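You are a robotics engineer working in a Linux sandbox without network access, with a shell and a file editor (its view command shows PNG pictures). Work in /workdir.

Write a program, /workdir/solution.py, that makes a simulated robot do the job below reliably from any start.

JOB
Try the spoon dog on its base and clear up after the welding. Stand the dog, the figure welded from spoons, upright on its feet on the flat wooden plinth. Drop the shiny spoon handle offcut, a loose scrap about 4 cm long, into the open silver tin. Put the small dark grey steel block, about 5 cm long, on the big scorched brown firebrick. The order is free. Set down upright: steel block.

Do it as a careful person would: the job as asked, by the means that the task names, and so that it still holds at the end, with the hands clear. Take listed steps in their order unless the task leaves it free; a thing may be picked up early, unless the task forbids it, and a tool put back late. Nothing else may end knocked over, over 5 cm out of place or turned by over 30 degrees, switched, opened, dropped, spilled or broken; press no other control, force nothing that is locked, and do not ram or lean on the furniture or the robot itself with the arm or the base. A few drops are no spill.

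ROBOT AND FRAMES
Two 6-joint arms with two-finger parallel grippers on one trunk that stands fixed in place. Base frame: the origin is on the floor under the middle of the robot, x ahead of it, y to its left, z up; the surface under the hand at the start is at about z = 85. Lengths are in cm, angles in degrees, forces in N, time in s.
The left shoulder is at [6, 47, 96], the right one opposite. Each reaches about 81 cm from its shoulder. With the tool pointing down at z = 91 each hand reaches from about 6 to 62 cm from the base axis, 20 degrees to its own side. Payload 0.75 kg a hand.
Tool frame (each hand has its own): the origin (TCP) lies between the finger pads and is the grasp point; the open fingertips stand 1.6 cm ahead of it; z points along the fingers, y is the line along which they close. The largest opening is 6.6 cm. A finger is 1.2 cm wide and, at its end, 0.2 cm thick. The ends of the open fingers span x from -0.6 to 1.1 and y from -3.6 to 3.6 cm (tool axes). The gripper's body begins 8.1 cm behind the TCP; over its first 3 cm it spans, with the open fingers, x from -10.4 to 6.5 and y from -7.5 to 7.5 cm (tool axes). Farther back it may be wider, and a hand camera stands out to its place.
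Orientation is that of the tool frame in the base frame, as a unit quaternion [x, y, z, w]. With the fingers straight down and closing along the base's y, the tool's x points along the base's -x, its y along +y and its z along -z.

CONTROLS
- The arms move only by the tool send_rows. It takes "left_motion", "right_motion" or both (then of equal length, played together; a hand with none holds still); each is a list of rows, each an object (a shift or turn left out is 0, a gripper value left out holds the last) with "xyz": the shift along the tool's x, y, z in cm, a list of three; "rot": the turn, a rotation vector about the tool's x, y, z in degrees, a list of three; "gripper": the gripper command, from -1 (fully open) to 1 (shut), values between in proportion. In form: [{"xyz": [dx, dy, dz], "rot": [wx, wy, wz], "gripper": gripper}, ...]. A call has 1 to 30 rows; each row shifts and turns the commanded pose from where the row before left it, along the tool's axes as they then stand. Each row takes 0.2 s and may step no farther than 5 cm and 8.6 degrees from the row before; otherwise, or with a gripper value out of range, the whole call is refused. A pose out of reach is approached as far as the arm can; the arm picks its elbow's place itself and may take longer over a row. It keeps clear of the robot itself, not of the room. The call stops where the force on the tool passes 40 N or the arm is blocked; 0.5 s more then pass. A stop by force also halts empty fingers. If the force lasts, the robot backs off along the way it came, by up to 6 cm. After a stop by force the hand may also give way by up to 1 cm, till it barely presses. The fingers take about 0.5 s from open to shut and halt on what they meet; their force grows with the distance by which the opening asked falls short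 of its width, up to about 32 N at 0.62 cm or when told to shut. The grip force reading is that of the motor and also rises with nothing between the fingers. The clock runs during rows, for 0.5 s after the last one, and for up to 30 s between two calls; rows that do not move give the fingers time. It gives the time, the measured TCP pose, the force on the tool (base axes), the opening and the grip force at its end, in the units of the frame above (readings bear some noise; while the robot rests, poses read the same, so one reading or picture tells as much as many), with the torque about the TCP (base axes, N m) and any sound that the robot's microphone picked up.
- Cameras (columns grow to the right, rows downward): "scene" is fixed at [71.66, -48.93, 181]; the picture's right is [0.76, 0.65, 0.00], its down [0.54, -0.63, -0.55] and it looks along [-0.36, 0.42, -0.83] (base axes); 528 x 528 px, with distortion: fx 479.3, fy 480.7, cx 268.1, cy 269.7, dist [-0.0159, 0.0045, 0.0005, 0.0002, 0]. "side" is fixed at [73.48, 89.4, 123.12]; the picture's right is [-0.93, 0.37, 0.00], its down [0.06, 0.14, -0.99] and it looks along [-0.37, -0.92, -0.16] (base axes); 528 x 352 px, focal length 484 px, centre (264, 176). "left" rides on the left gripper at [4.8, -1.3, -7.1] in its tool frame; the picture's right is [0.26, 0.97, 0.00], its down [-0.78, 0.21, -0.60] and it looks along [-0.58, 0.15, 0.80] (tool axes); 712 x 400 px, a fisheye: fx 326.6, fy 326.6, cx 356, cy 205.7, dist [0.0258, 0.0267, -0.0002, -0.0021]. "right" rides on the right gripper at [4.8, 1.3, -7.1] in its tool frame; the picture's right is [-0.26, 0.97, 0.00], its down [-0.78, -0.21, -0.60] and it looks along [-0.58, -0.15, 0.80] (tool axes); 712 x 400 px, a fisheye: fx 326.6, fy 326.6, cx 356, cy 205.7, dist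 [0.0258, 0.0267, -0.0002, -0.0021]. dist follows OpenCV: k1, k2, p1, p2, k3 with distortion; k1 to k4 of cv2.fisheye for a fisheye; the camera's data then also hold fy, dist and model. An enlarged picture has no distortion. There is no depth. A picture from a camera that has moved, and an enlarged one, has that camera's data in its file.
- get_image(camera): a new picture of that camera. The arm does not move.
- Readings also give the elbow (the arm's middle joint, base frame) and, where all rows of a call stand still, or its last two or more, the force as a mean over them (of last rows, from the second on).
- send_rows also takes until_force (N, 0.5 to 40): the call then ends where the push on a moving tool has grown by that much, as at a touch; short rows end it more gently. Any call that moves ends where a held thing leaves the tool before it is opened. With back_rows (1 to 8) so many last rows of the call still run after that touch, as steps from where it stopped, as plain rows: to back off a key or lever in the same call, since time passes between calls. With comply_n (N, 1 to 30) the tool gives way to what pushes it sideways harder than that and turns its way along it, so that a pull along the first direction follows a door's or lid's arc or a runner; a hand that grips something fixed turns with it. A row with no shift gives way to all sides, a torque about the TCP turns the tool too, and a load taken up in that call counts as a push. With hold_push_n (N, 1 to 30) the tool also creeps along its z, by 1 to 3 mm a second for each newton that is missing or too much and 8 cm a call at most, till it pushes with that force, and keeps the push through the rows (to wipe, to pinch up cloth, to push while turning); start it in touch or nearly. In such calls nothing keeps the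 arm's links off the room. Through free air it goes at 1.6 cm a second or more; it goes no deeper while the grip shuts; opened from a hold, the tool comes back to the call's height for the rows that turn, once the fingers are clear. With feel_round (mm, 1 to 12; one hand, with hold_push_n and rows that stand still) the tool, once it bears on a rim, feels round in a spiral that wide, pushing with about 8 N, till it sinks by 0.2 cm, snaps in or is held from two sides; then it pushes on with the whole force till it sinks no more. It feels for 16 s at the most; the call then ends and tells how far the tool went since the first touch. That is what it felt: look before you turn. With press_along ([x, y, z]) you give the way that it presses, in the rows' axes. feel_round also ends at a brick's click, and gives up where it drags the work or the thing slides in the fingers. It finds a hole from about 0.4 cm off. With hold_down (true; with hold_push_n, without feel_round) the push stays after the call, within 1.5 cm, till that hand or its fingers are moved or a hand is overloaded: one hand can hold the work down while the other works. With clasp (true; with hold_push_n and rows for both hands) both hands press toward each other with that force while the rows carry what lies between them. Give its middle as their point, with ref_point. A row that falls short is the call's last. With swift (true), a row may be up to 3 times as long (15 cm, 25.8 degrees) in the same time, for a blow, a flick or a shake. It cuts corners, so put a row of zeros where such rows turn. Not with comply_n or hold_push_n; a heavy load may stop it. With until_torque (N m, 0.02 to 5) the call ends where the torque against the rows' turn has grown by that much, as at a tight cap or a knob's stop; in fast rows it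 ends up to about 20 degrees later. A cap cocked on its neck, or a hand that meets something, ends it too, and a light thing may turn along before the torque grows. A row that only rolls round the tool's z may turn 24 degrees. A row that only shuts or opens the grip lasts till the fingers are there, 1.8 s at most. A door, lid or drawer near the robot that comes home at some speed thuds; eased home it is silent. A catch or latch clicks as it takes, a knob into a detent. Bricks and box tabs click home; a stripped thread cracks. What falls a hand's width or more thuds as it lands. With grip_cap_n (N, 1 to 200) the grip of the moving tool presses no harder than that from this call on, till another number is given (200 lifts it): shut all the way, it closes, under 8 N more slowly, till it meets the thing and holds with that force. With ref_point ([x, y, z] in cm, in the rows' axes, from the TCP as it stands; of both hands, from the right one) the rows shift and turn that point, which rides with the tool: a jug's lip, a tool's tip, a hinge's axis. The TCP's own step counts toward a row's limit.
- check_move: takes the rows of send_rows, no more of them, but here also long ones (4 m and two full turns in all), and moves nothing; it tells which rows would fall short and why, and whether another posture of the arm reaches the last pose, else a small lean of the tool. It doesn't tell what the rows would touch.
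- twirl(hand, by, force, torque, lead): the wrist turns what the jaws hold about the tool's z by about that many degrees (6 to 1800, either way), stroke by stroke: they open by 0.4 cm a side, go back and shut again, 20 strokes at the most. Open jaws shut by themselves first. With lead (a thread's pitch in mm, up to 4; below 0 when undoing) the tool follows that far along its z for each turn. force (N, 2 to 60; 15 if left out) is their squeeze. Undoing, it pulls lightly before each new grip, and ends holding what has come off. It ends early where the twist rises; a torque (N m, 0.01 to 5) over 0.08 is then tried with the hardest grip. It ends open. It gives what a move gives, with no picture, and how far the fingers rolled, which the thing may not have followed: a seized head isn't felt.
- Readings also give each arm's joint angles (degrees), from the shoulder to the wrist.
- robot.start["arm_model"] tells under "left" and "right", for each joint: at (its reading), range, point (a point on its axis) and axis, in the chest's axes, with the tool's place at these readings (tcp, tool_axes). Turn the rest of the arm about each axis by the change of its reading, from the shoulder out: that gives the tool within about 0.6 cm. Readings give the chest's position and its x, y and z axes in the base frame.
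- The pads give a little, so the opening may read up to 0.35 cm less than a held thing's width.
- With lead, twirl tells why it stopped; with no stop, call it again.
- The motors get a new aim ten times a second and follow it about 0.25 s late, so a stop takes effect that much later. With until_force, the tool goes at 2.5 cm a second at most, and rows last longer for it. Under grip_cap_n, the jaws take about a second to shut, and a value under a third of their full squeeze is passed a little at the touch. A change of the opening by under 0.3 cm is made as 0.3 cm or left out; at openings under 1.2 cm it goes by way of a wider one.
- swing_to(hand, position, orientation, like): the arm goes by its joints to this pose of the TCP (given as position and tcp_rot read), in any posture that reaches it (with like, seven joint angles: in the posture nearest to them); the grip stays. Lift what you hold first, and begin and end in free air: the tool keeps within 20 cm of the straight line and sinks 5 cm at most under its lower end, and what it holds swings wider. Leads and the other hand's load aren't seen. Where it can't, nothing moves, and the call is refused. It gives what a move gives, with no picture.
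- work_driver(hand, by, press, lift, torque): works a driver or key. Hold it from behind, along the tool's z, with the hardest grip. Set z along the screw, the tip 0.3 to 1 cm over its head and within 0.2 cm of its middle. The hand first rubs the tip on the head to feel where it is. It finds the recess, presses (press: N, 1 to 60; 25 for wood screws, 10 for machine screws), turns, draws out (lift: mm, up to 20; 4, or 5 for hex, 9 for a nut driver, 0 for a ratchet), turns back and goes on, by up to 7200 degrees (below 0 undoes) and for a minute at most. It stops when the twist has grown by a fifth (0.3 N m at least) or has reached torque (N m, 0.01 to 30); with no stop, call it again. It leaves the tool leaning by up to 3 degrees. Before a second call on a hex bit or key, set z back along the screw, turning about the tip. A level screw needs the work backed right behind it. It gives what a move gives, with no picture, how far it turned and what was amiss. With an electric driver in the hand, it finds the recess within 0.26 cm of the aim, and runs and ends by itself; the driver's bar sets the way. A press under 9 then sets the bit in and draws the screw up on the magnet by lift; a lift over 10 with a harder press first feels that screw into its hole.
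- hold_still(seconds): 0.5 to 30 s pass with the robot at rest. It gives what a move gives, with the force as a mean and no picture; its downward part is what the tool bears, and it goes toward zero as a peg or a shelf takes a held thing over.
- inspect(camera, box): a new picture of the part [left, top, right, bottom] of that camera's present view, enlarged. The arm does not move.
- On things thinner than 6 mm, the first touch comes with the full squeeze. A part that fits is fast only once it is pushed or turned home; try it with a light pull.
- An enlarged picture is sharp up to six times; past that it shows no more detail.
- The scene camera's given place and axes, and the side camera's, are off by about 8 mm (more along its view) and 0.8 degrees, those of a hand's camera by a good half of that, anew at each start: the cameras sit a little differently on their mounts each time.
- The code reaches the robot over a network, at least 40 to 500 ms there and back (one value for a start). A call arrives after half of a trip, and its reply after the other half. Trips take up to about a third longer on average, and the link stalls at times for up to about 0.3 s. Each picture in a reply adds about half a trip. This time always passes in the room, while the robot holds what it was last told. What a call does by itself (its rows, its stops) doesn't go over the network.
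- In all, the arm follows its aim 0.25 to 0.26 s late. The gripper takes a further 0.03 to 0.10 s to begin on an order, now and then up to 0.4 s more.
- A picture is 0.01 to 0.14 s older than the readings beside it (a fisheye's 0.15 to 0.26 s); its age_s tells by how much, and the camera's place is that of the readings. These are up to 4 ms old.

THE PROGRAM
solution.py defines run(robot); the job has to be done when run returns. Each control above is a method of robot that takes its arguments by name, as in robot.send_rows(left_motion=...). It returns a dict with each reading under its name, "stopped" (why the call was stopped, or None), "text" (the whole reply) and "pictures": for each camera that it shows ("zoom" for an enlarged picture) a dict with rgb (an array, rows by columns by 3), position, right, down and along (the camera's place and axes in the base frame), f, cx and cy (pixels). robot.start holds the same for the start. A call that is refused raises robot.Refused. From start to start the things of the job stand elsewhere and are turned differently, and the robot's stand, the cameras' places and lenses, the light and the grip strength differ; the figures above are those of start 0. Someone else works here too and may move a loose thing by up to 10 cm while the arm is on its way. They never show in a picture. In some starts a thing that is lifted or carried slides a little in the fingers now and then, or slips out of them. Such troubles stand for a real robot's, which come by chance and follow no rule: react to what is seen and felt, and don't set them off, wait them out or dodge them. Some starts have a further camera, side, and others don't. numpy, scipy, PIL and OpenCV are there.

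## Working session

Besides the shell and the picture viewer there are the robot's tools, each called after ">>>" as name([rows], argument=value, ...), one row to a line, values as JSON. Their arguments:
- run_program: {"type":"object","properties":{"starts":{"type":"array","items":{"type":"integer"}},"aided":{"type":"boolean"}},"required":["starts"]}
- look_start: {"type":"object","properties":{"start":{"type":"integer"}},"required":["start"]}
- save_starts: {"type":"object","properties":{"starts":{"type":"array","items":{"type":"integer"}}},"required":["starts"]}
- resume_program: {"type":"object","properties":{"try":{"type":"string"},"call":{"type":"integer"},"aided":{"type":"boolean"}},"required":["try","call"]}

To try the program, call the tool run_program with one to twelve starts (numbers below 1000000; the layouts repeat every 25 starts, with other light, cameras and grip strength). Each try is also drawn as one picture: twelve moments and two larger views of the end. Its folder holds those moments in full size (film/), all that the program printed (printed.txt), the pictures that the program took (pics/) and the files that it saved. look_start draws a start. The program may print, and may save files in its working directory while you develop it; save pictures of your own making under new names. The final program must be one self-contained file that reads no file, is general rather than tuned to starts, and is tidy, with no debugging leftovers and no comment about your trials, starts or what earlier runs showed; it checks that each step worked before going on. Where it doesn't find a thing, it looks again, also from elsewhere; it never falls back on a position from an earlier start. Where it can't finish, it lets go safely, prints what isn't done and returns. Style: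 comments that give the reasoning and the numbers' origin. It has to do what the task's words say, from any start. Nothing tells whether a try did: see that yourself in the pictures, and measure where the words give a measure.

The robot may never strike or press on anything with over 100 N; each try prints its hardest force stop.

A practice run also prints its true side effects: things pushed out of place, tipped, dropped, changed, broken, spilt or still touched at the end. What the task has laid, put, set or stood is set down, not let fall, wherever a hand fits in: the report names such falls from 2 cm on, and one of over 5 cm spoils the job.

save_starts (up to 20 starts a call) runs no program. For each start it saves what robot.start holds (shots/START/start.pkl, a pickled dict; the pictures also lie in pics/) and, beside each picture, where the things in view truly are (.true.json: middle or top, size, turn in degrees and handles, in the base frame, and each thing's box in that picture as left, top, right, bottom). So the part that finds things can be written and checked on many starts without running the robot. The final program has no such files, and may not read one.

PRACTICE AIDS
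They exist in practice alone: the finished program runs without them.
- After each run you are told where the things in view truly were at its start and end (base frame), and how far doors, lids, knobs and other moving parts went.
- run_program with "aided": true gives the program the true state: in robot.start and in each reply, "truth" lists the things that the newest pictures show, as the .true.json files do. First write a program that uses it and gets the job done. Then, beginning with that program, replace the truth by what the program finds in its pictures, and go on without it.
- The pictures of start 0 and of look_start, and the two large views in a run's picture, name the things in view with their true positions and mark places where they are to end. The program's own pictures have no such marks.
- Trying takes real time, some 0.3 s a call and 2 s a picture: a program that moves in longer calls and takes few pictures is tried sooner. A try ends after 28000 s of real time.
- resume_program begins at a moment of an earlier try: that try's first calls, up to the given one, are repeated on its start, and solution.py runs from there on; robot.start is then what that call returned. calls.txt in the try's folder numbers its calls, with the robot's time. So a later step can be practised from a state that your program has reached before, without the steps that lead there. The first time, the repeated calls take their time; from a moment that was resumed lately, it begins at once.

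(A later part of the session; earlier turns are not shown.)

```bash
cd /workdir && ls && wc -l src/*.py && ls runs | tail -30
```

```text
build.sh
dev
pics
runs
shots
solution.py
src
src_v1
src_v2
src_v3
src_v4
start0
view
   157 src/a_geometry.py
   233 src/b_shapes.py
   310 src/c_vision.py
   233 src/d_arm.py
   412 src/e_room.py
   256 src/f_plans.py
   397 src/g_job.py
  1998 total
032_start1011
033_start1004
033_start1009
034_start1009
035_start1009
036_start1004
037_start1004
038_start225
038_start233
038_start234
038_start237
038_start241
038_start243
038_start244
038_start248
039_start226
039_start227
039_start228
039_start229
039_start230
039_start244
040_start244
041_start226
042_start226
043_start226
043_start230
043_start231
043_start236
043_start239
043_start244
```

```bash
cd /workdir && cat src/e_room.py
```

```text
# ---------------------------------------------------------------------- room


class Trouble(Exception):
    """A step did not work; the text says what was seen or felt."""


CUBE = np.array(list(product((0, 1), repeat=3)))
# The gripper's body as boxes in the tool frame: finger rail, wrist, motor and camera.
BOXES = np.array([(-3.5, -7.5, -11.5, 3.2, 7.5, -8.1), (-3.5, -3.5, -23.5, 3.5, 3.5, -8.1),
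                  (-10.5, -2.5, -14, -3, 2.5, -8.1), (3, -3, -10.5, 6.5, 3, -6.4)])
BODY = BOXES[:, None, :3] + CUBE * (BOXES[:, 3:] - BOXES[:, :3])[:, None]
FINGER_FACES = [ConvexHull(part).equations for part in finger_parts(0)[1::2]]
LINK_RADIUS = 4.5
TURRET, TURRET_TOP = 12.0, 106.0  # an arm's foot and turret are 11 cm round and end a little over the shoulder
CEILING = 140.0  # for the wrist; the bench lamp's head hangs at about 145
LIFT = 1.5  # a thing is carried this high over where it is taken and set down


class Room:
    """The arms, the bench and where the things were last seen."""

    def __init__(self, robot):
        self.robot = robot
        self.arms = [Arm(robot, side) for side in ("left", "right")]
        self.overview = View(robot.start["pictures"]["scene"])
        self.correction = np.eye(4)  # of the fixed camera's pose
        self.bench = None
        self.at = {}
        self.first = []  # the fixed camera's tiles before anything was touched
        self.upset = None  # a thing that was lost from sight or hand, and may lie any way up

    # ---- seeing

    def robot_parts(self):
        """Hands and links (7 cm thick) as convex parts, to be left out of the fixed camera's pictures."""
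        parts = []
        for arm in self.arms:
            tool = arm.tool
            parts += [apply(tool, part) for part in list(BODY) + finger_parts(arm.gap)]
            joints = forward(arm.foot, arm.posture(tool))[1][1:4]
            parts += [np.vstack([p + (2 * CUBE - 1) * 3.5 for p in pair]) for pair in zip(joints, joints[1:])]
        return parts

    def enlarged(self, box):
        view = View(self.robot.inspect(camera="scene", box=[int(b) for b in box])["pictures"]["zoom"])
        return view.at(self.correction @ view.frame).without(self.robot_parts(), margin=6)

    def tiles(self):
        """The bench within the arms' reach, through the fixed camera, about three times enlarged."""
        uv = self.overview.project(filled(rectangle(55, 110) + [50, 0], BENCH, 4))
        size = np.array(self.overview.open.shape[::-1])
        boxes = [np.r_[low, low + 0.36 * size] for low in 0.32 * size * np.indices((3, 3)).reshape(2, -1).T]
        return [self.enlarged(b) for b in boxes if ((uv > b[:2] + 10) & (uv < b[2:] - 10)).all(1).sum() > 3]

    def changes(self, tiles):
        """The parts of the tiles that look otherwise than at first. Grain makes under 4 %, a thing 30 %."""
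        views = [copy.copy(tile) for tile in tiles]
        for view, first in zip(views, self.first):
            sharp, soft = (cv2.GaussianBlur(view.tone - first.tone, (0, 0), width) for width in (1.5, 6))
            changed = np.linalg.norm(sharp - soft, axis=-1) > 0.12  # light and shadows change softly
            shown = cv2.erode(view.open * first.open, np.ones((13, 13)))
            view.open = view.open & cv2.dilate(changed * shown, np.ones((21, 21)))
        return views

    def close_up(self, point, radius):
        """The fixed camera's enlarged picture of what is round a point."""
        camera = self.overview.at(self.correction @ self.overview.frame)
        size = np.array(camera.open.shape[::-1])
        half = min(radius * camera.focal[0] / np.linalg.norm(point - camera.eye), size.min() / 2)
        middle = np.clip(camera.project(point), half, size - half)
        return self.enlarged(np.r_[middle - half, middle + half])

    def parts(self, shapes):
        return [apply(self.at[shape], part) for shape in shapes if shape in self.at for part in shape.parts]

    def top(self, shape):
        return apply(self.at[shape], shape.outermost)[:, 2].max()

    def floor(self, shape):
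        """The height of what a thing lies on."""
        levels = np.unique(self.ground(self.bench.grid[::20, ::20], shape))
        T = self.at[shape]
        return levels[np.abs(levels - (T @ inverse(shape.rest(T).frame))[2, 3]).argmin()]

    def ground(self, points, shape=None):
        """The height at which a shape would rest at these points."""
        z = self.bench.height(points)
        for slab in (PLINTH, BRICK):
            if slab in self.at and shape not in (PLINTH, BRICK, TIN):
                z = np.where(depth_in(self.parts([slab])[0], points) > 0, self.top(slab), z)
        return z

    def unhidden(self, views, shape, floor, near):
        """The views less what is tall enough, and near enough to the camera, to hide this thing."""
        taller = self.parts(other for other in self.at
                            if other is not shape and self.top(other) > floor + shape.height - 0.5)
        clear = []
        for view in views:
            far = np.inf if near is None else np.linalg.norm(near[:3, 3] - view.eye) + shape.radius
            sight = view.frame[:3, 2] if near is None else near[:3, 3] - view.eye
            clear.append(view.without(part for part in taller if ((part - view.eye) @ sight > 0).all()
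                                      and np.linalg.norm(part - view.eye, axis=1).min() < far))
        return clear

    def seek(self, shape, views, near=None, within=13.0, floors=None, among=()):
        """Find a shape in the views, near a pose or anywhere, and note it. True if it is there.

        With among, only places that one of these views shows come into question. There, and
        off the plate, what looked like the thing from the first counts against a place.
        """
        spots = self.bench.grid[5::10, 5::10].reshape(-1, 3)
        if near is not None:
            spots = spots[np.hypot(*(spots - near[:3, 3])[:, :2].T) < within]
        elif shape is not TIN:  # the others belong on the plate; farther off lie things much like them
            spots = spots[depth_in(self.bench.corners, spots) > -8]
        spots = np.c_[spots[:, :2], self.ground(spots, shape)]
        last = shape.rests[0] if near is None else shape.rest(near)
        matches = []
        for floor in floors or np.unique(spots[:, 2]):
            here = spots[np.abs(spots[:, 2] - floor) < 0.3]
            for other in self.at:  # two things cannot stand in one place
                if other not in (shape, DOG) and self.top(other) > floor + 0.5 > self.floor(other):
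                    here = here[depth_in(self.parts([other])[0], here) < -0.25 * shape.radius]
            if among and len(here):
                here = here[np.any([view.shows(view.project(here + shape.height / 2 * Z))
                                    for view in self.unhidden(among, shape, floor, None)], 0)]
            clear = self.unhidden(views, shape, floor, near)
            for rest in shape.rests if shape is self.upset else [last]:
                frame, look, hooked = rest
                if hooked:  # a hole leaves it little play
                    guesses, spread = self.bench.hooks(here, rest), (0.2, 0.2, 0.05, 0.02, 0.02, 0.1)
                else:
                    count = 6 + len(here) // (30 if near is None else 60) if shape.small else 6
                    guesses = search(look, clear, floor, here, count) if len(here) else []
                    if near is not None and rest is last:
                        guesses += [T for T in [near @ inverse(frame)] if abs(T[2, 3] - floor) < 0.6]
                    # A fallen thing has several rests a few degrees apart.
                    spread = (1, 1, 0.03, 1e-3, 1e-3, 0.2) if look is shape else (1, 1, 0.1, 0.04, 0.04, 0.2)
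                for T in (settle(look, clear, guess, spread) for guess in guesses):
                    strayed = among or floor == BENCH and shape.small
                    stale = max(0, score(look, self.first, T) - 0.15) if strayed else 0
                    matches.append((score(look, clear, T) - stale, T @ frame))
        self.debug = sorted(matches, key=lambda match: -match[0])
        believed = []
        for value, T in matches:
            # It takes less to believe that a thing is where it was (bare plate scores under half
            # of enough), and of two matches that which is placed or turned as before is likelier.
            T = T if near is None else facing(shape, T, near)
            still = near is not None and not displaced(shape, near, T)
            alike = near is not None and shape is not self.upset and (shape is TIN or apart(near, T)[1] < 25)
            if value >= (0.55 if still else 1) * shape.enough:
                believed.append((value + 0.2 * (int(still) + alike) * shape.enough, T))
        if believed:
            T = max(believed, key=lambda match: match[0])[1]
            # Half hidden, a slab's outline can slide a centimetre onto the wrong edges for a gain of 0.06.
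            kept = near is not None and shape in (BRICK, PLINTH) and (
                score(shape, clear, near) > score(shape, clear, T) - 0.08)
            self.at[shape] = near if kept else T
        return bool(believed)

    def review(self, shapes, views):
        """Look again for those of the things whose places are in view; returns whether each is there."""
        seen = {}
        for shape in sorted(shapes, key=lambda shape: -shape.radius):  # the big ones hide the others
            T, floor = self.at[shape], self.floor(shape)
            # A level outline tells little where it is seen from under 25 degrees above.
            steep = [view for view in views
                     if shape is DOG or unit(view.eye - np.r_[T[:2, 3], self.top(shape)])[2] > 0.42]
            shown = [view.shows(view.project(apply(T, shape.edges[:, :3]))).mean()
                     for view in self.unhidden(steep, shape, floor, T)]
            if max(shown, default=0) > 0.3:
                seen[shape] = self.seek(shape, steep, T, floors=[floor])
        return seen

    def find_plate(self, views):
        """Find the plate, and by its known height and level correct the fixed camera."""
        anywhere = filled(rectangle(45, 120) + [42, 0], PLATE_TOP, 1.0)
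        plinth = search(PLINTH, views, PLATE_TOP, anywhere, 1)[0]
        clear = [view.without([apply(plinth, PLINTH.parts[0])]) for view in views]
        # The holes repeat along the plate; that it carries the plinth tells which is which.
        spots = anywhere[depth_in(PLATE_CORNERS + plinth[:2, 3], anywhere) > 1.5]
        holes = PLATE.edges[np.hypot(*(np.abs(PLATE.edges[:, None, :2] - HOLES)).T).min(0) < 0.9]
        matches = []
        for guess in search(PLATE, clear, PLATE_TOP, spots, 4):
            def corrected(x):
                change = twisted(guess, np.r_[0, 0, x[:3], 0]) @ inverse(guess)
                return change, twisted(guess, np.r_[x[3:5], 0, 0, 0, x[5]])

            def scene(x, edges):
                change, plate = corrected(x)
                return [(view.at(change @ view.frame), carried(plate, edges)) for view in clear]

            spread = [1.5, 0.015, 0.015, 2, 2, 0.05]  # the camera's height and lean; the plate's place and heading
            x = fit_edges(lambda x: scene(x, np.vstack([holes, PLATE.edges[::3]])), np.zeros(6), spread, 1.2, 0.15)
            x = fit_edges(lambda x: scene(x, np.vstack([holes, PLATE.edges[::6]])), x, spread, 0.5)
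            change, plate = corrected(x)
            matches.append((score(PLATE, [view.at(change @ view.frame) for view in clear], plate), change, plate))
        best, change, plate = max(matches, key=lambda match: match[0])
        self.debug = sorted(matches, key=lambda match: -match[0])
        if best < PLATE.enough:
            return None
        self.correction, self.bench = change @ self.correction, Bench(plate)
        self.first = [view.at(change @ view.frame) for view in views]
        return list(self.first)

    # ---- keeping clear

    def obstacles(self, but=None):
        """Points of what the robot must not touch, in three sets: the dog, the tin, and the rest."""
        # The earth clamp bites the plate's rear left corner, its lever rising away from it.
        # Beside the plate stand bent spoons up to 12 cm tall; before it, nothing over 5 cm.
        clamp = [(x, y, min(1.8 + 0.3 * (y - 26.6), 6)) for x in (-13.4, -11.6) for y in np.arange(26.6, 46, 1.0)]
        beside = [(x, side * y, 10.5) for x in range(-12, 20, 4) for y in range(40, 64, 4) for side in (-1, 1)]
        before = apply(self.bench.plate, [(x, y, 3) for x in range(20, 48, 4) for y in range(-52, 56, 4)])
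        for shape in {BLOCK, OFFCUT} & set(self.at):  # where one of these has fallen, it lies in the open
            before = before[np.linalg.norm(before - self.at[shape][:3, 3], axis=1) > 12]
        bodies = {shape: apply(T, shape.body) for shape, T in self.at.items() if shape is not but}
        dog, tin = (bodies.pop(shape, np.zeros((1, 3))) for shape in (DOG, TIN))
        return dog, tin, np.vstack([apply(self.bench.plate, clamp + beside), before, *bodies.values()])

    def clearance(self, arm, T, gap, point_sets):
        """The arm's least distance from each set of points; all but the fingers count 1 cm fatter."""
        elbow, wrist = forward(arm.foot, arm.posture(T))[1][2:4]
        least = []
        for points in point_sets:
            p = (points - T[:3, 3]) @ T[:3, :3]
            p = p[np.linalg.norm(p + 9 * Z, axis=1) < 22]
            out = np.maximum(BOXES[:, :3] - p[:, None], p[:, None] - BOXES[:, 3:])
            distances = [(np.linalg.norm(out.clip(0), axis=-1) + out.max(-1).clip(None, 0)).min(initial=9) - 1]
            p[:, 1] = np.abs(p[:, 1]) - gap / 2
            distances += [(p @ planes[:, :3].T + planes[:, 3]).max(1).min(initial=9) for planes in FINGER_FACES]
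            along = ((points - elbow) @ (wrist - elbow) / FOREARM ** 2).clip(0, 1)
            off_forearm = np.linalg.norm(points - elbow - along[:, None] * (wrist - elbow), axis=1).min()
            least.append(min(distances + [off_forearm - LINK_RADIUS - 1]))
        # With the last set count the plate, the lamp, and the arm's own turret.
        corners = np.vstack([apply(T, BODY).reshape(-1, 3), wrist - LINK_RADIUS * Z])
        least[-1] = min(least[-1], corners[:, 2].min() - PLATE_TOP - 1, CEILING - wrist[2],
                        off_turret(arm, corners).min())
        return np.array(least)

    def hazards(self, arm, T, gap, held, grip):
        """For many tool poses: the distances from the three sets of obstacles, and a load's risk."""
        wrist, q = T[:, :3, 3] - HAND * T[:, :3, 2], np.radians(arm.posture(T) + [0, SET_OFF, 0, 0, 0, 0]).T
        elbow = arm.foot + UPPER_ARM * np.c_[np.sin(q[1]) * np.cos(q[0]), np.sin(q[1]) * np.sin(q[0]), np.cos(q[1])]
        balls = hand_balls(gap)
        if held:  # a load may pass 1 cm closer than the hand, for it is carried slowly
            load = apply(inverse(grip), held.outermost)
            balls = np.vstack([np.c_[load, np.full(len(load), -1)], balls])
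        hand = balls[:, :3] @ T[:, :3, :3].transpose(0, 2, 1) + T[:, None, :3, 3]
        centres = np.hstack([hand, np.linspace(wrist, elbow, 8, axis=1)])
        radii = np.r_[balls[:, 3], np.full(8, LINK_RADIUS + 1)]
        dog, tin, low = (nearness(points, centres, r).min(1)
                         for points, r in zip(self.obstacles(held), (radii.clip(0), radii.clip(0), radii)))
        above = centres[..., 2] - self.ground(centres)
        # The turret does not move and is well known, so 3 cm less room will do there.
        turret = (off_turret(arm, hand) - balls[:, 3] + 3).min(1)
        low = np.minimum.reduce([low, (above - radii).min(1), CEILING - wrist[:, 2], turret])
        if not held:
            return (dog, tin, low), 0
        # What slips tumbles the farther the higher it falls, and must not go over the bench's edge.
        fall, inside = above[:, :len(load)].min(1), centres[:, :len(load), 0].mean(1) - self.bench.rear
        return (dog, tin, low), 0.4 * fall + 2 * (3 + 0.7 * fall - inside).clip(0)

    def route(self, arm, A, B, gap, held=None, grip=None):
        """The cost and the poses of the safest way from A to B; infinity and None if there is none.

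        The ways tried are a few spines, each bent sideways and up over a lattice. The soft arm
        strays by up to 2.5 cm, so it keeps about twice that from the dog and the tin where it can.
        Costs are in cm of free way: a cm that grazes the dog counts as 40, the tin 24, the rest 16.
        """
        if held:
            feet = apply(A @ inverse(grip), held.outermost)
            A = shifted(A, max(0, LIFT - (feet[:, 2] - self.ground(feet)).min()) * Z)
        found = [(np.inf, None)]
        for spine in spines(arm, A, B, level=held in (DOG, BLOCK)):
            nodes, ends = lattice(arm, spine)
            T = nodes.reshape(-1, 4, 4)
            usable = np.flatnonzero(arm.slack(T) > min(*arm.slack(T[ends]), 0) - 4)  # 4 of the 7 degrees to spare
            rooms, danger = self.hazards(arm, T[usable], gap, held, grip)
            away = np.linalg.norm(T[usable, None, :3, 3] - T[ends, :3, 3], axis=-1)
            for room, wanted, weight in zip(rooms, (6, 4.5, 3.2), (40, 24, 16)):
                # Near the two ends the way may be as tight as they are.
                least = np.minimum(1.5, (room[np.searchsorted(usable, ends)] - 0.5 + 0.2 * away).min(1))
                danger = danger + np.where(room < least, np.inf, weight * (1 - room / wanted).clip(0) ** 2)
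            risk = np.full(len(T), np.inf)
            risk[usable] = danger
            found.append(cheapest_path(arm, nodes, risk, ends))
        self.debug = [round(f[0]) if f[1] else None for f in found[1:]]
        return cheapest(found)[0]

    def travel(self, arm, B, held=None, grip=None):
        """Go to B by a clear way, with the other arm out of it; slowly with a load. False if stopped."""
        if B is not arm.home:
            self.park(other for other in self.arms if other is not arm)
        _, way = self.route(arm, arm.tool, B, arm.gap, held, grip)
        if way is None:
            raise Trouble(f"the {arm.side} arm has no clear way")
        return arm.follow(way, 1.5 if held else 3.0)

    def go(self, arm, B):
        """Take an empty hand to B; after a stop the way is planned anew."""
        if not any(self.travel(arm, B) for _ in range(2)):
            raise Trouble(f"the {arm.side} arm is stopped on its way")

    def park(self, arms):
        """Take the arms to their own sides, clear of the work and of the fixed camera's view."""
        for arm in arms:
            if apart(arm.tool, arm.home)[0] > 6:
                self.go(arm, arm.home)


def displaced(shape, A, B):
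    """Whether two places of a thing differ by more than its finding can be off."""
    return np.linalg.norm(apply(A, shape.middle) - apply(B, shape.middle)) > 1.2


def facing(shape, T, earlier):
    """T or, for a thing that looks the same either way, T turned end for end if that is likelier."""
    frame, _, hooked = shape.rest(T)
    both = [T] if shape in (DOG, BRICK) or hooked else [T, T @ inverse(frame) @ pose(axes=turn(Z, 180)) @ frame]
    if shape is BLOCK and lean(T) > 45 > lean(earlier):  # it has toppled, and so its top leads
        return max(both, key=lambda U: U[:3, 2] @ (apply(U, shape.middle) - earlier[:3, 3]))
    return max(both, key=lambda U: U[:3, 0] @ earlier[:3, 0])


def cheapest(options):
    return sorted(options, key=lambda option: option[0])


def off_turret(arm, points):
    return np.maximum(np.linalg.norm((points - arm.foot)[..., :2], axis=-1) - TURRET, points[..., 2] - TURRET_TOP)


def hand_balls(gap):
    """The hand as balls (x, y, z, radius) in the tool frame, about 1 cm fatter than it is."""
    balls = [(0.4 + 0.08 * z, side * (gap / 2 + 0.5 - 0.25 * z), z, 1.3 - 0.33 * z)
             for z in (1.2, 0, -1.5, -3.3, -5.8) for side in (-1, 1)]
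    for low, high in BOXES.reshape(-1, 2, 3):
        counts = np.ceil((high - low) / 3.9).astype(int)
        cell = (high - low) / counts
        balls += [(*(low + cell * np.add(index, 0.5)), np.linalg.norm(cell) / 2) for index in np.ndindex(*counts)]
    return np.array(balls)


def nearness(points, centres, radii):
    """The balls' distances from the nearest of the points, or 6 where that is more."""
    distances = np.full(centres.shape[:-1], np.inf)
    near = centres[..., 2] - radii < points[:, 2].max() + 6
    distances[near] = cKDTree(points).query(centres[near], distance_upper_bound=6 + radii.max())[0]
    return np.minimum(distances - radii, 6)


def spines(arm, A, B, level):
    """Plain ways from A to B in steps of 2.5 cm: straight, turning evenly, early or late; or by the joints."""
    distance, angle = apart(A, B)
    twist, (first, last) = twist_between(A, B), arm.posture(np.array([A, B]))
    for start, share in ((0, 1), (0, 0.5), (0.5, 0.5)) if angle > 30 else ((0, 1),):
        s = np.linspace(0, 1, 2 + int(max(distance / 2.5, angle / share / 9)))
        turned = ((s - start) / share).clip(0, 1)
        yield np.array([twisted(A, np.r_[a * twist[:3], b * twist[3:]]) for a, b in zip(s, turned)])
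    if not level and distance + angle > 20:
        count = 2 + int(max(distance / 2.5, np.abs(last - first).max() / 7))
        yield np.array([A] + [forward(arm.foot, q)[0] for q in np.linspace(first, last, count)[1:-1]] + [B])


def lattice(arm, spine):
    """The spine's poses at several offsets to its side and heights, and the indices of its ends."""
    (A, B), offsets = spine[[0, -1], :3, 3], np.arange(-15, 15.1, 2.5)
    heights = min(A[2], B[2]) + np.r_[0:6, 6:18:2, 18:40:3]  # finest low down, where loads are carried
    heights = np.sort(np.r_[heights[(heights < 124) & (np.abs(heights - max(A[2], B[2])) > 0.4)], max(A[2], B[2])])
    nodes = np.tile(spine[:, None, None], (1, len(offsets), len(heights), 1, 1))
    nodes[..., :3, 3] += offsets[:, None, None] * unit(np.cross(B - A, Z))
    nodes[..., 2, 3] = heights
    nodes = reachable(arm, nodes)
    ends = [(k, len(offsets) // 2, np.abs(heights - spine[k, 2, 3]).argmin()) for k in (0, len(spine) - 1)]
    for end in ends:
        nodes[end] = spine[end[0]]
    return nodes, np.ravel_multi_index(np.transpose(ends), nodes.shape[:3])


def cheapest_path(arm, nodes, risk, ends):
    """The cost and the poses of the way through a lattice on which length times risk is least."""
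    T = nodes.reshape(-1, 4, 4)
    q, index = arm.posture(T), np.pad(np.arange(len(T)).reshape(nodes.shape[:3]), 1, constant_values=-1)
    pairs = np.vstack([np.c_[index.ravel(), np.roll(index, step, (0, 1, 2)).ravel()]
                       for step in product((0, -1), (-1, 0, 1), (-1, 0, 1)) if any(step)])
    i, j = pairs[(pairs >= 0).all(1) & np.isfinite(risk[pairs]).all(1)].T
    turning = np.abs(q[i] - q[j]).max(1)
    length = np.hypot(np.linalg.norm(T[i, :3, 3] - T[j, :3, 3], axis=1), turning / 5) + 0.01
    calm = turning < 18  # or the wrist would have to spin
    graph = csr_matrix(((length * (1 + (risk[i] + risk[j]) / 2))[calm], (i[calm], j[calm])), (len(T), len(T)))
    costs, before = dijkstra(graph, indices=ends[0], return_predecessors=True)
    if np.isinf(costs[ends[1]]):
        return np.inf, None
    path = [ends[1]]
    while path[0] != ends[0]:
        path.insert(0, before[path[0]])
    way = T[path]
    way[1:-1, :3, 3] = (way[:-2, :3, 3] + 4 * way[1:-1, :3, 3] + way[2:, :3, 3]) / 6  # round the corners
    return costs[ends[1]], list(way)


def reachable(arm, T):
    """The tool pose (or poses) T, drawn level toward the shoulder till the 60.6 cm long arm is a little bent."""
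    wrist = T[..., :3, 3] - HAND * T[..., :3, 2] - arm.foot
    excess = np.linalg.norm(wrist[..., :2], axis=-1) - np.sqrt(np.maximum(59.5 ** 2 - wrist[..., 2] ** 2, 1))
    T = T.copy()
    T[..., :3, 3] -= np.maximum(excess, 0)[..., None] * unit(wrist * [1, 1, 0])
    return T
```

```bash
cd /workdir && cat src/g_job.py
```

```text
# ----------------------------------------------------------------------- job

PINCH = np.array([0.4, 0, 0.9])  # the middle of the pads, in the tool frame
REARING = 9.0  # degrees by which the dog is tipped back to be set down on its heels


class Lost(Trouble):
    """A thing has to be sought anew."""

    def __init__(self, shape):
        super().__init__(f"the {shape.name} is not where it should be")
        self.shape = shape


def pitch(T):
    """Degrees by which a shape's front end hangs down."""
    return -np.degrees(np.arcsin(T[2, 0]))


def pitched(T, about, degrees):
    """The pose T, turned nose down about one of its own points."""
    return T @ pose(about) @ pose(axes=turn(Y, degrees)) @ pose(-np.asarray(about))


class Job:
    """The steps of the job, each with its check."""

    def __init__(self, robot):
        self.room = Room(robot)
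        self.binned = False
        self.failed = {shape: [] for shape in BASES}

    # ---- finding

    def survey(self):
        """Find the plate and the big things with the fixed camera, and the small ones with the hands' help."""
        room = self.room
        for arm in room.arms:  # out of the fixed camera's way, well above everything
            arm.follow([arm.home], 4)
        for swing in (0, 30, -30):  # an arm may hide the plate even so
            for arm in room.arms if swing else ():
                arm.follow([pose(arm.shoulder, turn(Z, swing * arm.sign)) @ shifted(arm.home, -arm.shoulder)], 4)
            views = room.find_plate(room.tiles())
            if views:
                break
        else:
            raise Trouble("the welding plate is not in sight")
        for shape, floor in ((TIN, BENCH), (DOG, PLATE_TOP), (PLINTH, PLATE_TOP), (BRICK, PLATE_TOP)):
            room.seek(shape, views, floors=[floor])
        room.bench.draw([view.without(room.parts(room.at)) for view in views])
        for arm, T in self.lookouts()[:2]:
            room.go(arm, T)
            views.append(arm.look(room.bench))
        for shape in (BLOCK, OFFCUT):
            room.seek(shape, views, floors=[PLATE_TOP])

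    def lookouts(self):
        """Hand poses above everything from which to look over the bench, the most useful first."""
        middle = self.room.bench.plate[:3, 3]
        # Place from the plate's middle, azimuth and tilt. A hand camera sees nothing behind
        # itself, so the first two stand over the plate's rear edge. The dog is 18.3 cm tall.
        spots = [(-16.5, -10, 0, 0), (-16.5, 16, 0, 0), (-12, 4, 0, 0), (-10, 28, -40, 0), (-10, -22, 40, 0),
                 (0, 14, 0, 15), (0, -10, 0, 15), (12, 16, 0, 30), (12, -12, 0, 30)]
        found = []
        for k, (x, y, azimuth, tilt) in enumerate(spots):
            arm = self.room.arms[1 - k if k < 2 else int(middle[1] + y < 0)]
            found.append((arm, reachable(arm, pose(middle + (x, y, 26), pointing(azimuth, tilt)))))
        return found

    def find(self, shape):
        """Look for a thing from one place after another.

        Much on the bench looks like a small thing from afar. So one is sought first where
        the fixed camera's picture has changed, then round where it was, then all over.
        """
        room = self.room
        last = room.at.get(shape)
        room.park(room.arms)
        tiles = room.tiles()
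        room.review([other for other in room.at if other is not shape], tiles)
        changes = room.changes(tiles) if shape.small and last is not None else ()
        room.upset = None if last is None else shape
        if room.seek(shape, tiles, last, 30, among=changes) and not shape.small:
            return
        lookouts = self.lookouts()
        if shape in room.at:  # a hand camera sees best what lies some 10 cm ahead of the fingers
            lookouts.sort(key=lambda one: np.hypot(*(one[1][:2, 3] + (10, 0) - room.at[shape][:2, 3])))
        for k, (arm, T) in enumerate(lookouts[:3] + lookouts):
            if k == 3 and shape.small:  # the three nearest lookouts did not find it near its last place
                last, changes, room.upset = None, (), None
            if room.route(arm, arm.tool, T, arm.gap)[1]:
                room.go(arm, T)
                views = tiles + [arm.look(room.bench)]
                if room.seek(shape, views, last, 30, among=changes):
                    return
                if changes and room.seek(shape, views, last, 10):  # the fixed camera may not see where it lies
                    return
        room.at.pop(shape, None)
        raise Trouble(f"the {shape.name} is nowhere to be seen")

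    def views(self, arm, dog_rests=False):
        """What the fixed camera sees round the fingers, and what the hand sees.

        A level hand may see too little of the bench to tell where it is; then the dog tells.
        """
        room = self.room
        hand = arm.look(room.bench)
        close = room.close_up(arm.tool[:3, 3] - 3 * Z, 24)
        if dog_rests and not arm.located and room.review([DOG], [close]).get(DOG, True):
            hand = arm.place(hand, partial(locate_by, DOG, room.at[DOG]))
        return [close, hand]

    def moved(self, since):
        """The things, of those given with their earlier poses, that someone has moved."""
        return [shape for shape, T in since.items() if displaced(shape, T, self.room.at[shape])
                or shape.rest(T) is not shape.rest(self.room.at[shape])]

    def in_fingers(self, arm, shape, views):
        """Find a thing that is between the fingers; it may have slid or swung there."""
        T = self.room.at[shape]
        pinch = apply(inverse(T) @ arm.tool, PINCH)
        guesses = [pitched(T @ pose(slide), pinch, angle) for angle in range(-42, 43, 3)
                   for slide in (0 * X, X, -X, -0.5 * Z)]
        guesses += [pitched(T, (shape.soles[:, 0].max(), 0, 0), angle) for angle in range(3, 45, 3)]
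        guesses = sorted(guesses, key=lambda guess: -score(shape, views, guess))[:3] + [T]
        fits = [settle(shape, views, guess, (0.5, 0.5, 0.5, 0.06, 0.06, 0.06)) for guess in guesses]
        best, T = max(((score(shape, views, fit) + 0.1 * shape.enough * (fit is fits[-1]), fit) for fit in fits),
                      key=lambda match: match[0])
        self.debug = best, self.room.at[shape]
        found = best > 0.7 * shape.enough  # the fingers hide and shade a part of it
        if found:
            self.room.at[shape] = T
        return found

    # ---- handling

    def take(self, shape, leg):
        """Come up to the thing in stages, looking at each, and pinch it."""
        room, (arm, hold, _, _) = self.room, leg
        planned = dict(room.at)
        arm.open_to(hold.opening)
        room.go(arm, reachable(arm, backed(room.at[shape] @ hold.grip, 7)))
        for stage, distance in enumerate((3, 0, 0, 0, 0)):
            # Between the fingers a small thing is half hidden, and its outline would slide onto shadows.
            watched = room.at if stage < 2 else [] if shape.small else [shape]
            seen = room.review(watched, self.views(arm, shape is DOG))
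            if not seen.get(shape, stage > 0):  # close up, the fingers may hide it
                raise Lost(shape)
            room.upset = None
            moved = self.moved(planned)
            if moved:
                raise Trouble(f"the {moved[0].name} is not where it was")
            aim = backed(room.at[shape] @ hold.grip, distance)
            # Near enough is a third of the pads' width and a fifth of their length.
            if stage >= 2 and (np.abs((inverse(arm.tool) @ aim)[:3, 3]) < (0.4, 0.3, 0.25)).all():
                break
            if not arm.move(aim, 0.3 if distance else 0.18, 0.7):
                raise Trouble(f"the hand was stopped near the {shape.name}")
        if not arm.shut():
            raise Trouble(f"the fingers were stopped at the {shape.name}")
        if not arm.holding:
            raise Trouble(f"the fingers closed past the {shape.name}")

    def under(self, shape):
        """Where a thing that is in the air would lie if it came straight down."""
        T = self.room.at[shape]
        return shape.resting(T, self.room.ground(apply(T, shape.soles.mean(0)), shape))

    def grip(self, shape, arm):
        """The tool's pose in the thing's frame."""
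        return inverse(self.room.at[shape]) @ arm.tool

    def with_load(self, shape, arm, move, *args):
        """Make a move with a thing in the hand, and keep track of the thing."""
        grip = self.grip(shape, arm)
        result = move(*args)
        self.room.at[shape] = arm.tool @ inverse(grip)
        # The dog's back can slide in behind the pads, where shut fingers still carry it.
        if not arm.holding and not (shape is DOG and self.in_fingers(arm, DOG, self.views(arm))):
            self.room.at[shape] = self.under(shape)
            raise Lost(shape)
        return result

    def carry(self, shape, leg):
        """Bring the thing over the end of its leg, and return that leg as it then is."""
        room, arm, base, stops = self.room, leg.arm, BASES[shape], 0
        for _ in range(8):
            others = {other: T for other, T in room.at.items() if other is not shape}
            aim = self.over_end(shape, leg)
            arrived = self.with_load(shape, arm, room.travel, arm, aim, shape, self.grip(shape, arm))
            stops += not arrived
            if stops == 3:
                raise Trouble(f"the {arm.side} arm is stopped on its way with the {shape.name}")
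            views = self.views(arm)
            self.in_fingers(arm, shape, views)
            if not room.review(others, views).get(base) and arrived and leg.last:  # moved, or hidden by the hand
                if not room.seek(base, [room.close_up(others[base][:3, 3], 32)], others[base]):
                    raise Lost(base)
            aim = self.over_end(shape, leg)
            lowest = aim if shape is OFFCUT and leg.last else shifted(aim, -LIFT * Z)
            cramped = room.clearance(arm, lowest, arm.gap, room.obstacles(but=shape)).min() < -0.7
            if self.moved(others) or cramped or arm.slack(aim) < -2:
                leg = Planner(room, shape, holder=(arm, leg.hold._replace(grip=self.grip(shape, arm)))).leg()
            elif arrived and apart(arm.tool, aim)[0] < 1 and apart(arm.tool, aim)[1] < 4:
                return leg
        raise Trouble(f"the {shape.name} does not stay still in the fingers")

    def over_end(self, shape, leg):
        """The tool's pose before it lets go or lowers the thing, for the grip as it now is."""
        if shape is OFFCUT and leg.last:
            return leg.target
        place, grip = leg.target @ inverse(leg.hold.grip), self.grip(shape, leg.arm)
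        if shape is DOG and lean(place) < 5:
            reared = pitched(place, apply(grip, PINCH), -REARING)
            place = shifted(reared, (place[2, 3] - apply(reared, DOG.soles)[:, 2].min()) * Z)
        return shifted(place @ grip, LIFT * Z)

    def drop(self, arm):
        """Let the offcut fall into the tin."""
        room = self.room
        if depth_in(room.parts([TIN])[0], room.parts([OFFCUT])[0]).min() < 0.5:
            raise Trouble("the offcut is not over the tin's mouth")
        arm.open_to(3)
        if self.in_fingers(arm, OFFCUT, self.views(arm)):
            arm.open_to(FULL_GAP)
        del room.at[OFFCUT]
        self.binned = True

    def set_down(self, shape, leg):
        """Stand the thing on what is under it, and let go once it rests there."""
        room, arm = self.room, leg.arm
        rest = shifted(self.over_end(shape, leg), -LIFT * Z)
        if shape is DOG and lean(room.at[DOG]) < 20:
            self.with_load(shape, arm, arm.move, shifted(rest, 0.4 * Z), 0.2, 0.3, 2)
            self.let_down(arm)
        else:
            self.with_load(shape, arm, arm.move, shifted(rest, 0.8 * Z), 0.25, 0.4, 2)
            self.with_load(shape, arm, arm.press, rest, 4)  # twice the block's weight
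            arm.relax()
        arm.open_to(leg.hold.opening)
        room.at[shape] = self.under(shape)

    def let_down(self, arm):
        """Ease the dog from its heels onto its soles.

        Its weight is so near its toes that the least rocking throws it on its nose. So the
        fingers open while it still rears; it lies on the lower one, which then sinks slowly.
        They open only a little, for the back slides forward by 1.5 times that finger's drop.
        """
        room = self.room
        arm.open_to(1.5)
        heels = DOG.soles[:, 0].min()
        room.at[DOG] = pitched(shifted(room.at[DOG], -0.4 * Z), (heels, 0, 0), 2)  # as the finger gives way
        for _ in range(3):
            self.in_fingers(arm, DOG, self.views(arm))
            T = room.at[DOG]
            back = apply(T, DOG_PINCH)[2] - (DOG_PINCH[0] - heels) * T[2, 0]  # its height once the dog is level
            sink = apply(arm.tool, PINCH)[2] - back
            if sink < (0.35 if abs(pitch(T)) < 1.5 else 0):  # the back has 0.6 cm of play either way
                return
            arm.follow([shifted(arm.tool, -np.clip(sink, 0.3, 2) * Z)], 0.05)
            room.at[DOG] = pitched(T, DOG_PINCH, -pitch(T))
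            room.at[DOG][2, 3] = back - DOG_PINCH[2]

    def withdraw(self, arm):
        """Draw the open hand back along its fingers."""
        arm.follow([reachable(arm, backed(arm.tool, distance)) for distance in (3, 7)], 1.0)

    def done(self, shape):
        """Whether a thing, as last seen, is where it belongs: upright, and wholly and well on its base."""
        if shape is OFFCUT:
            return self.binned
        room, base = self.room, BASES[shape]
        if shape not in room.at or base not in room.at:
            return False
        T, corners = room.at[shape], room.parts([base])[0]
        return (abs(T[2, 3] - room.top(base)) < 0.5 and lean(T) < 5
                and stands_on(corners, shape, T, 0.1) and depth_in(corners, T[:3, 3]) > 2.5)

    def put_back(self, shape, leg, origin):
        """Take the tool back to its origin and leave the thing there or, with no way there, where it is."""
        arm, hold = leg.arm, leg.hold._replace(grip=self.grip(shape, leg.arm))

        def grounded(T):
            corners = apply(T @ inverse(hold.grip), shape.outermost)
            return Leg(arm, hold, shifted(T, -(corners[:, 2] - self.room.ground(corners)).min() * Z), False)

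        try:
            leg = self.carry(shape, grounded(origin))
        except Trouble:
            leg = grounded(arm.tool)
        if arm.holding:
            self.leave(shape, leg)

    def leave(self, shape, leg):
        if shape is OFFCUT and leg.last:
            self.drop(leg.arm)
        else:
            self.set_down(shape, leg)

    def shift(self, shape, leg):
        """Take the thing, carry it and leave it; whatever happens, the hand ends open and drawn back."""
        room, arm = self.room, leg.arm
        origin = None
        try:
            self.take(shape, leg)
            origin = arm.tool
            self.leave(shape, self.carry(shape, leg))
        except Trouble:
            if origin is not None and arm.holding:
                self.put_back(shape, leg, origin)
            raise
        finally:
            arm.open_to(max(arm.gap, leg.hold.opening))
            self.withdraw(arm)
        if shape in room.at and not room.review([shape], self.views(arm)).get(shape):
            raise Lost(shape)

    def deliver(self, shape):
        """Get one thing to its base, in at most six carries or attempts."""
        room = self.room
        for _ in range(6):
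            for needed in (BASES[shape], shape):
                if needed not in room.at and not self.done(shape):
                    self.find(needed)
            if self.done(shape):
                return
            try:
                leg = Planner(room, shape, self.failed[shape]).leg()
            except Trouble:  # it may not lie where it is thought to
                self.find(shape)
                leg = Planner(room, shape, self.failed[shape]).leg()
            try:
                self.shift(shape, leg)
            except Trouble as trouble:
                print(trouble)
                self.failed[shape].append(leg)
                if isinstance(trouble, Lost):
                    self.find(trouble.shape)

    def order(self):
        """The things still to do, in the order that plans best: each may be in another's way."""
        plans = {}

        def rehearsal(order):
            room, total, shifts = copy.copy(self.room), 0, set()
            room.at = dict(room.at)
            for k, shape in enumerate(order):
                key = shape, frozenset(shifts)
                if key not in plans:
                    known = shape in room.at and BASES[shape] in room.at
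                    plans[key] = Planner(room, shape).plan() if known else (np.inf, None)
                cost, legs = plans[key]
                total += cost if legs else 100 - k  # what cannot be done yet is best left till last
                if legs:
                    shifts.add(shape)
                    room.at[shape] = legs[-1].target @ inverse(legs[-1].hold.grip)
                    if shape is OFFCUT:
                        del room.at[shape]
            return total

        return min(permutations(shape for shape in BASES if not self.done(shape)), key=rehearsal)

    def check(self):
        """With the hands clear, look once more at what has been set down or dropped."""
        room = self.room
        room.park(room.arms)
        tiles = room.tiles()
        seen = room.review(room.at, tiles)
        if self.binned and TIN in room.at:  # the tin's floor is out of sight, but an offcut that missed it is not
            room.upset = OFFCUT
            self.binned = not room.seek(OFFCUT, tiles, room.at[TIN], 18, among=room.changes(tiles))
        for shape in (DOG, BLOCK):
            if not seen.get(shape) and self.done(shape):
                self.find(shape)
        room.park(room.arms)


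def run(robot):
    job = Job(robot)
    try:
        job.survey()
        for _ in range(2):  # what cannot be done at first may be once the rest is out of the way
            for shape in job.order():
                try:
                    job.deliver(shape)
                except Trouble as trouble:
                    print(trouble)
            job.check()
            if all(job.done(shape) for shape in BASES):
                break
    except Trouble as trouble:
        print(trouble)
    for shape, base in BASES.items():
        print(f"{shape.name} to the {base.name}: {'done' if job.done(shape) else 'NOT done'}")
```

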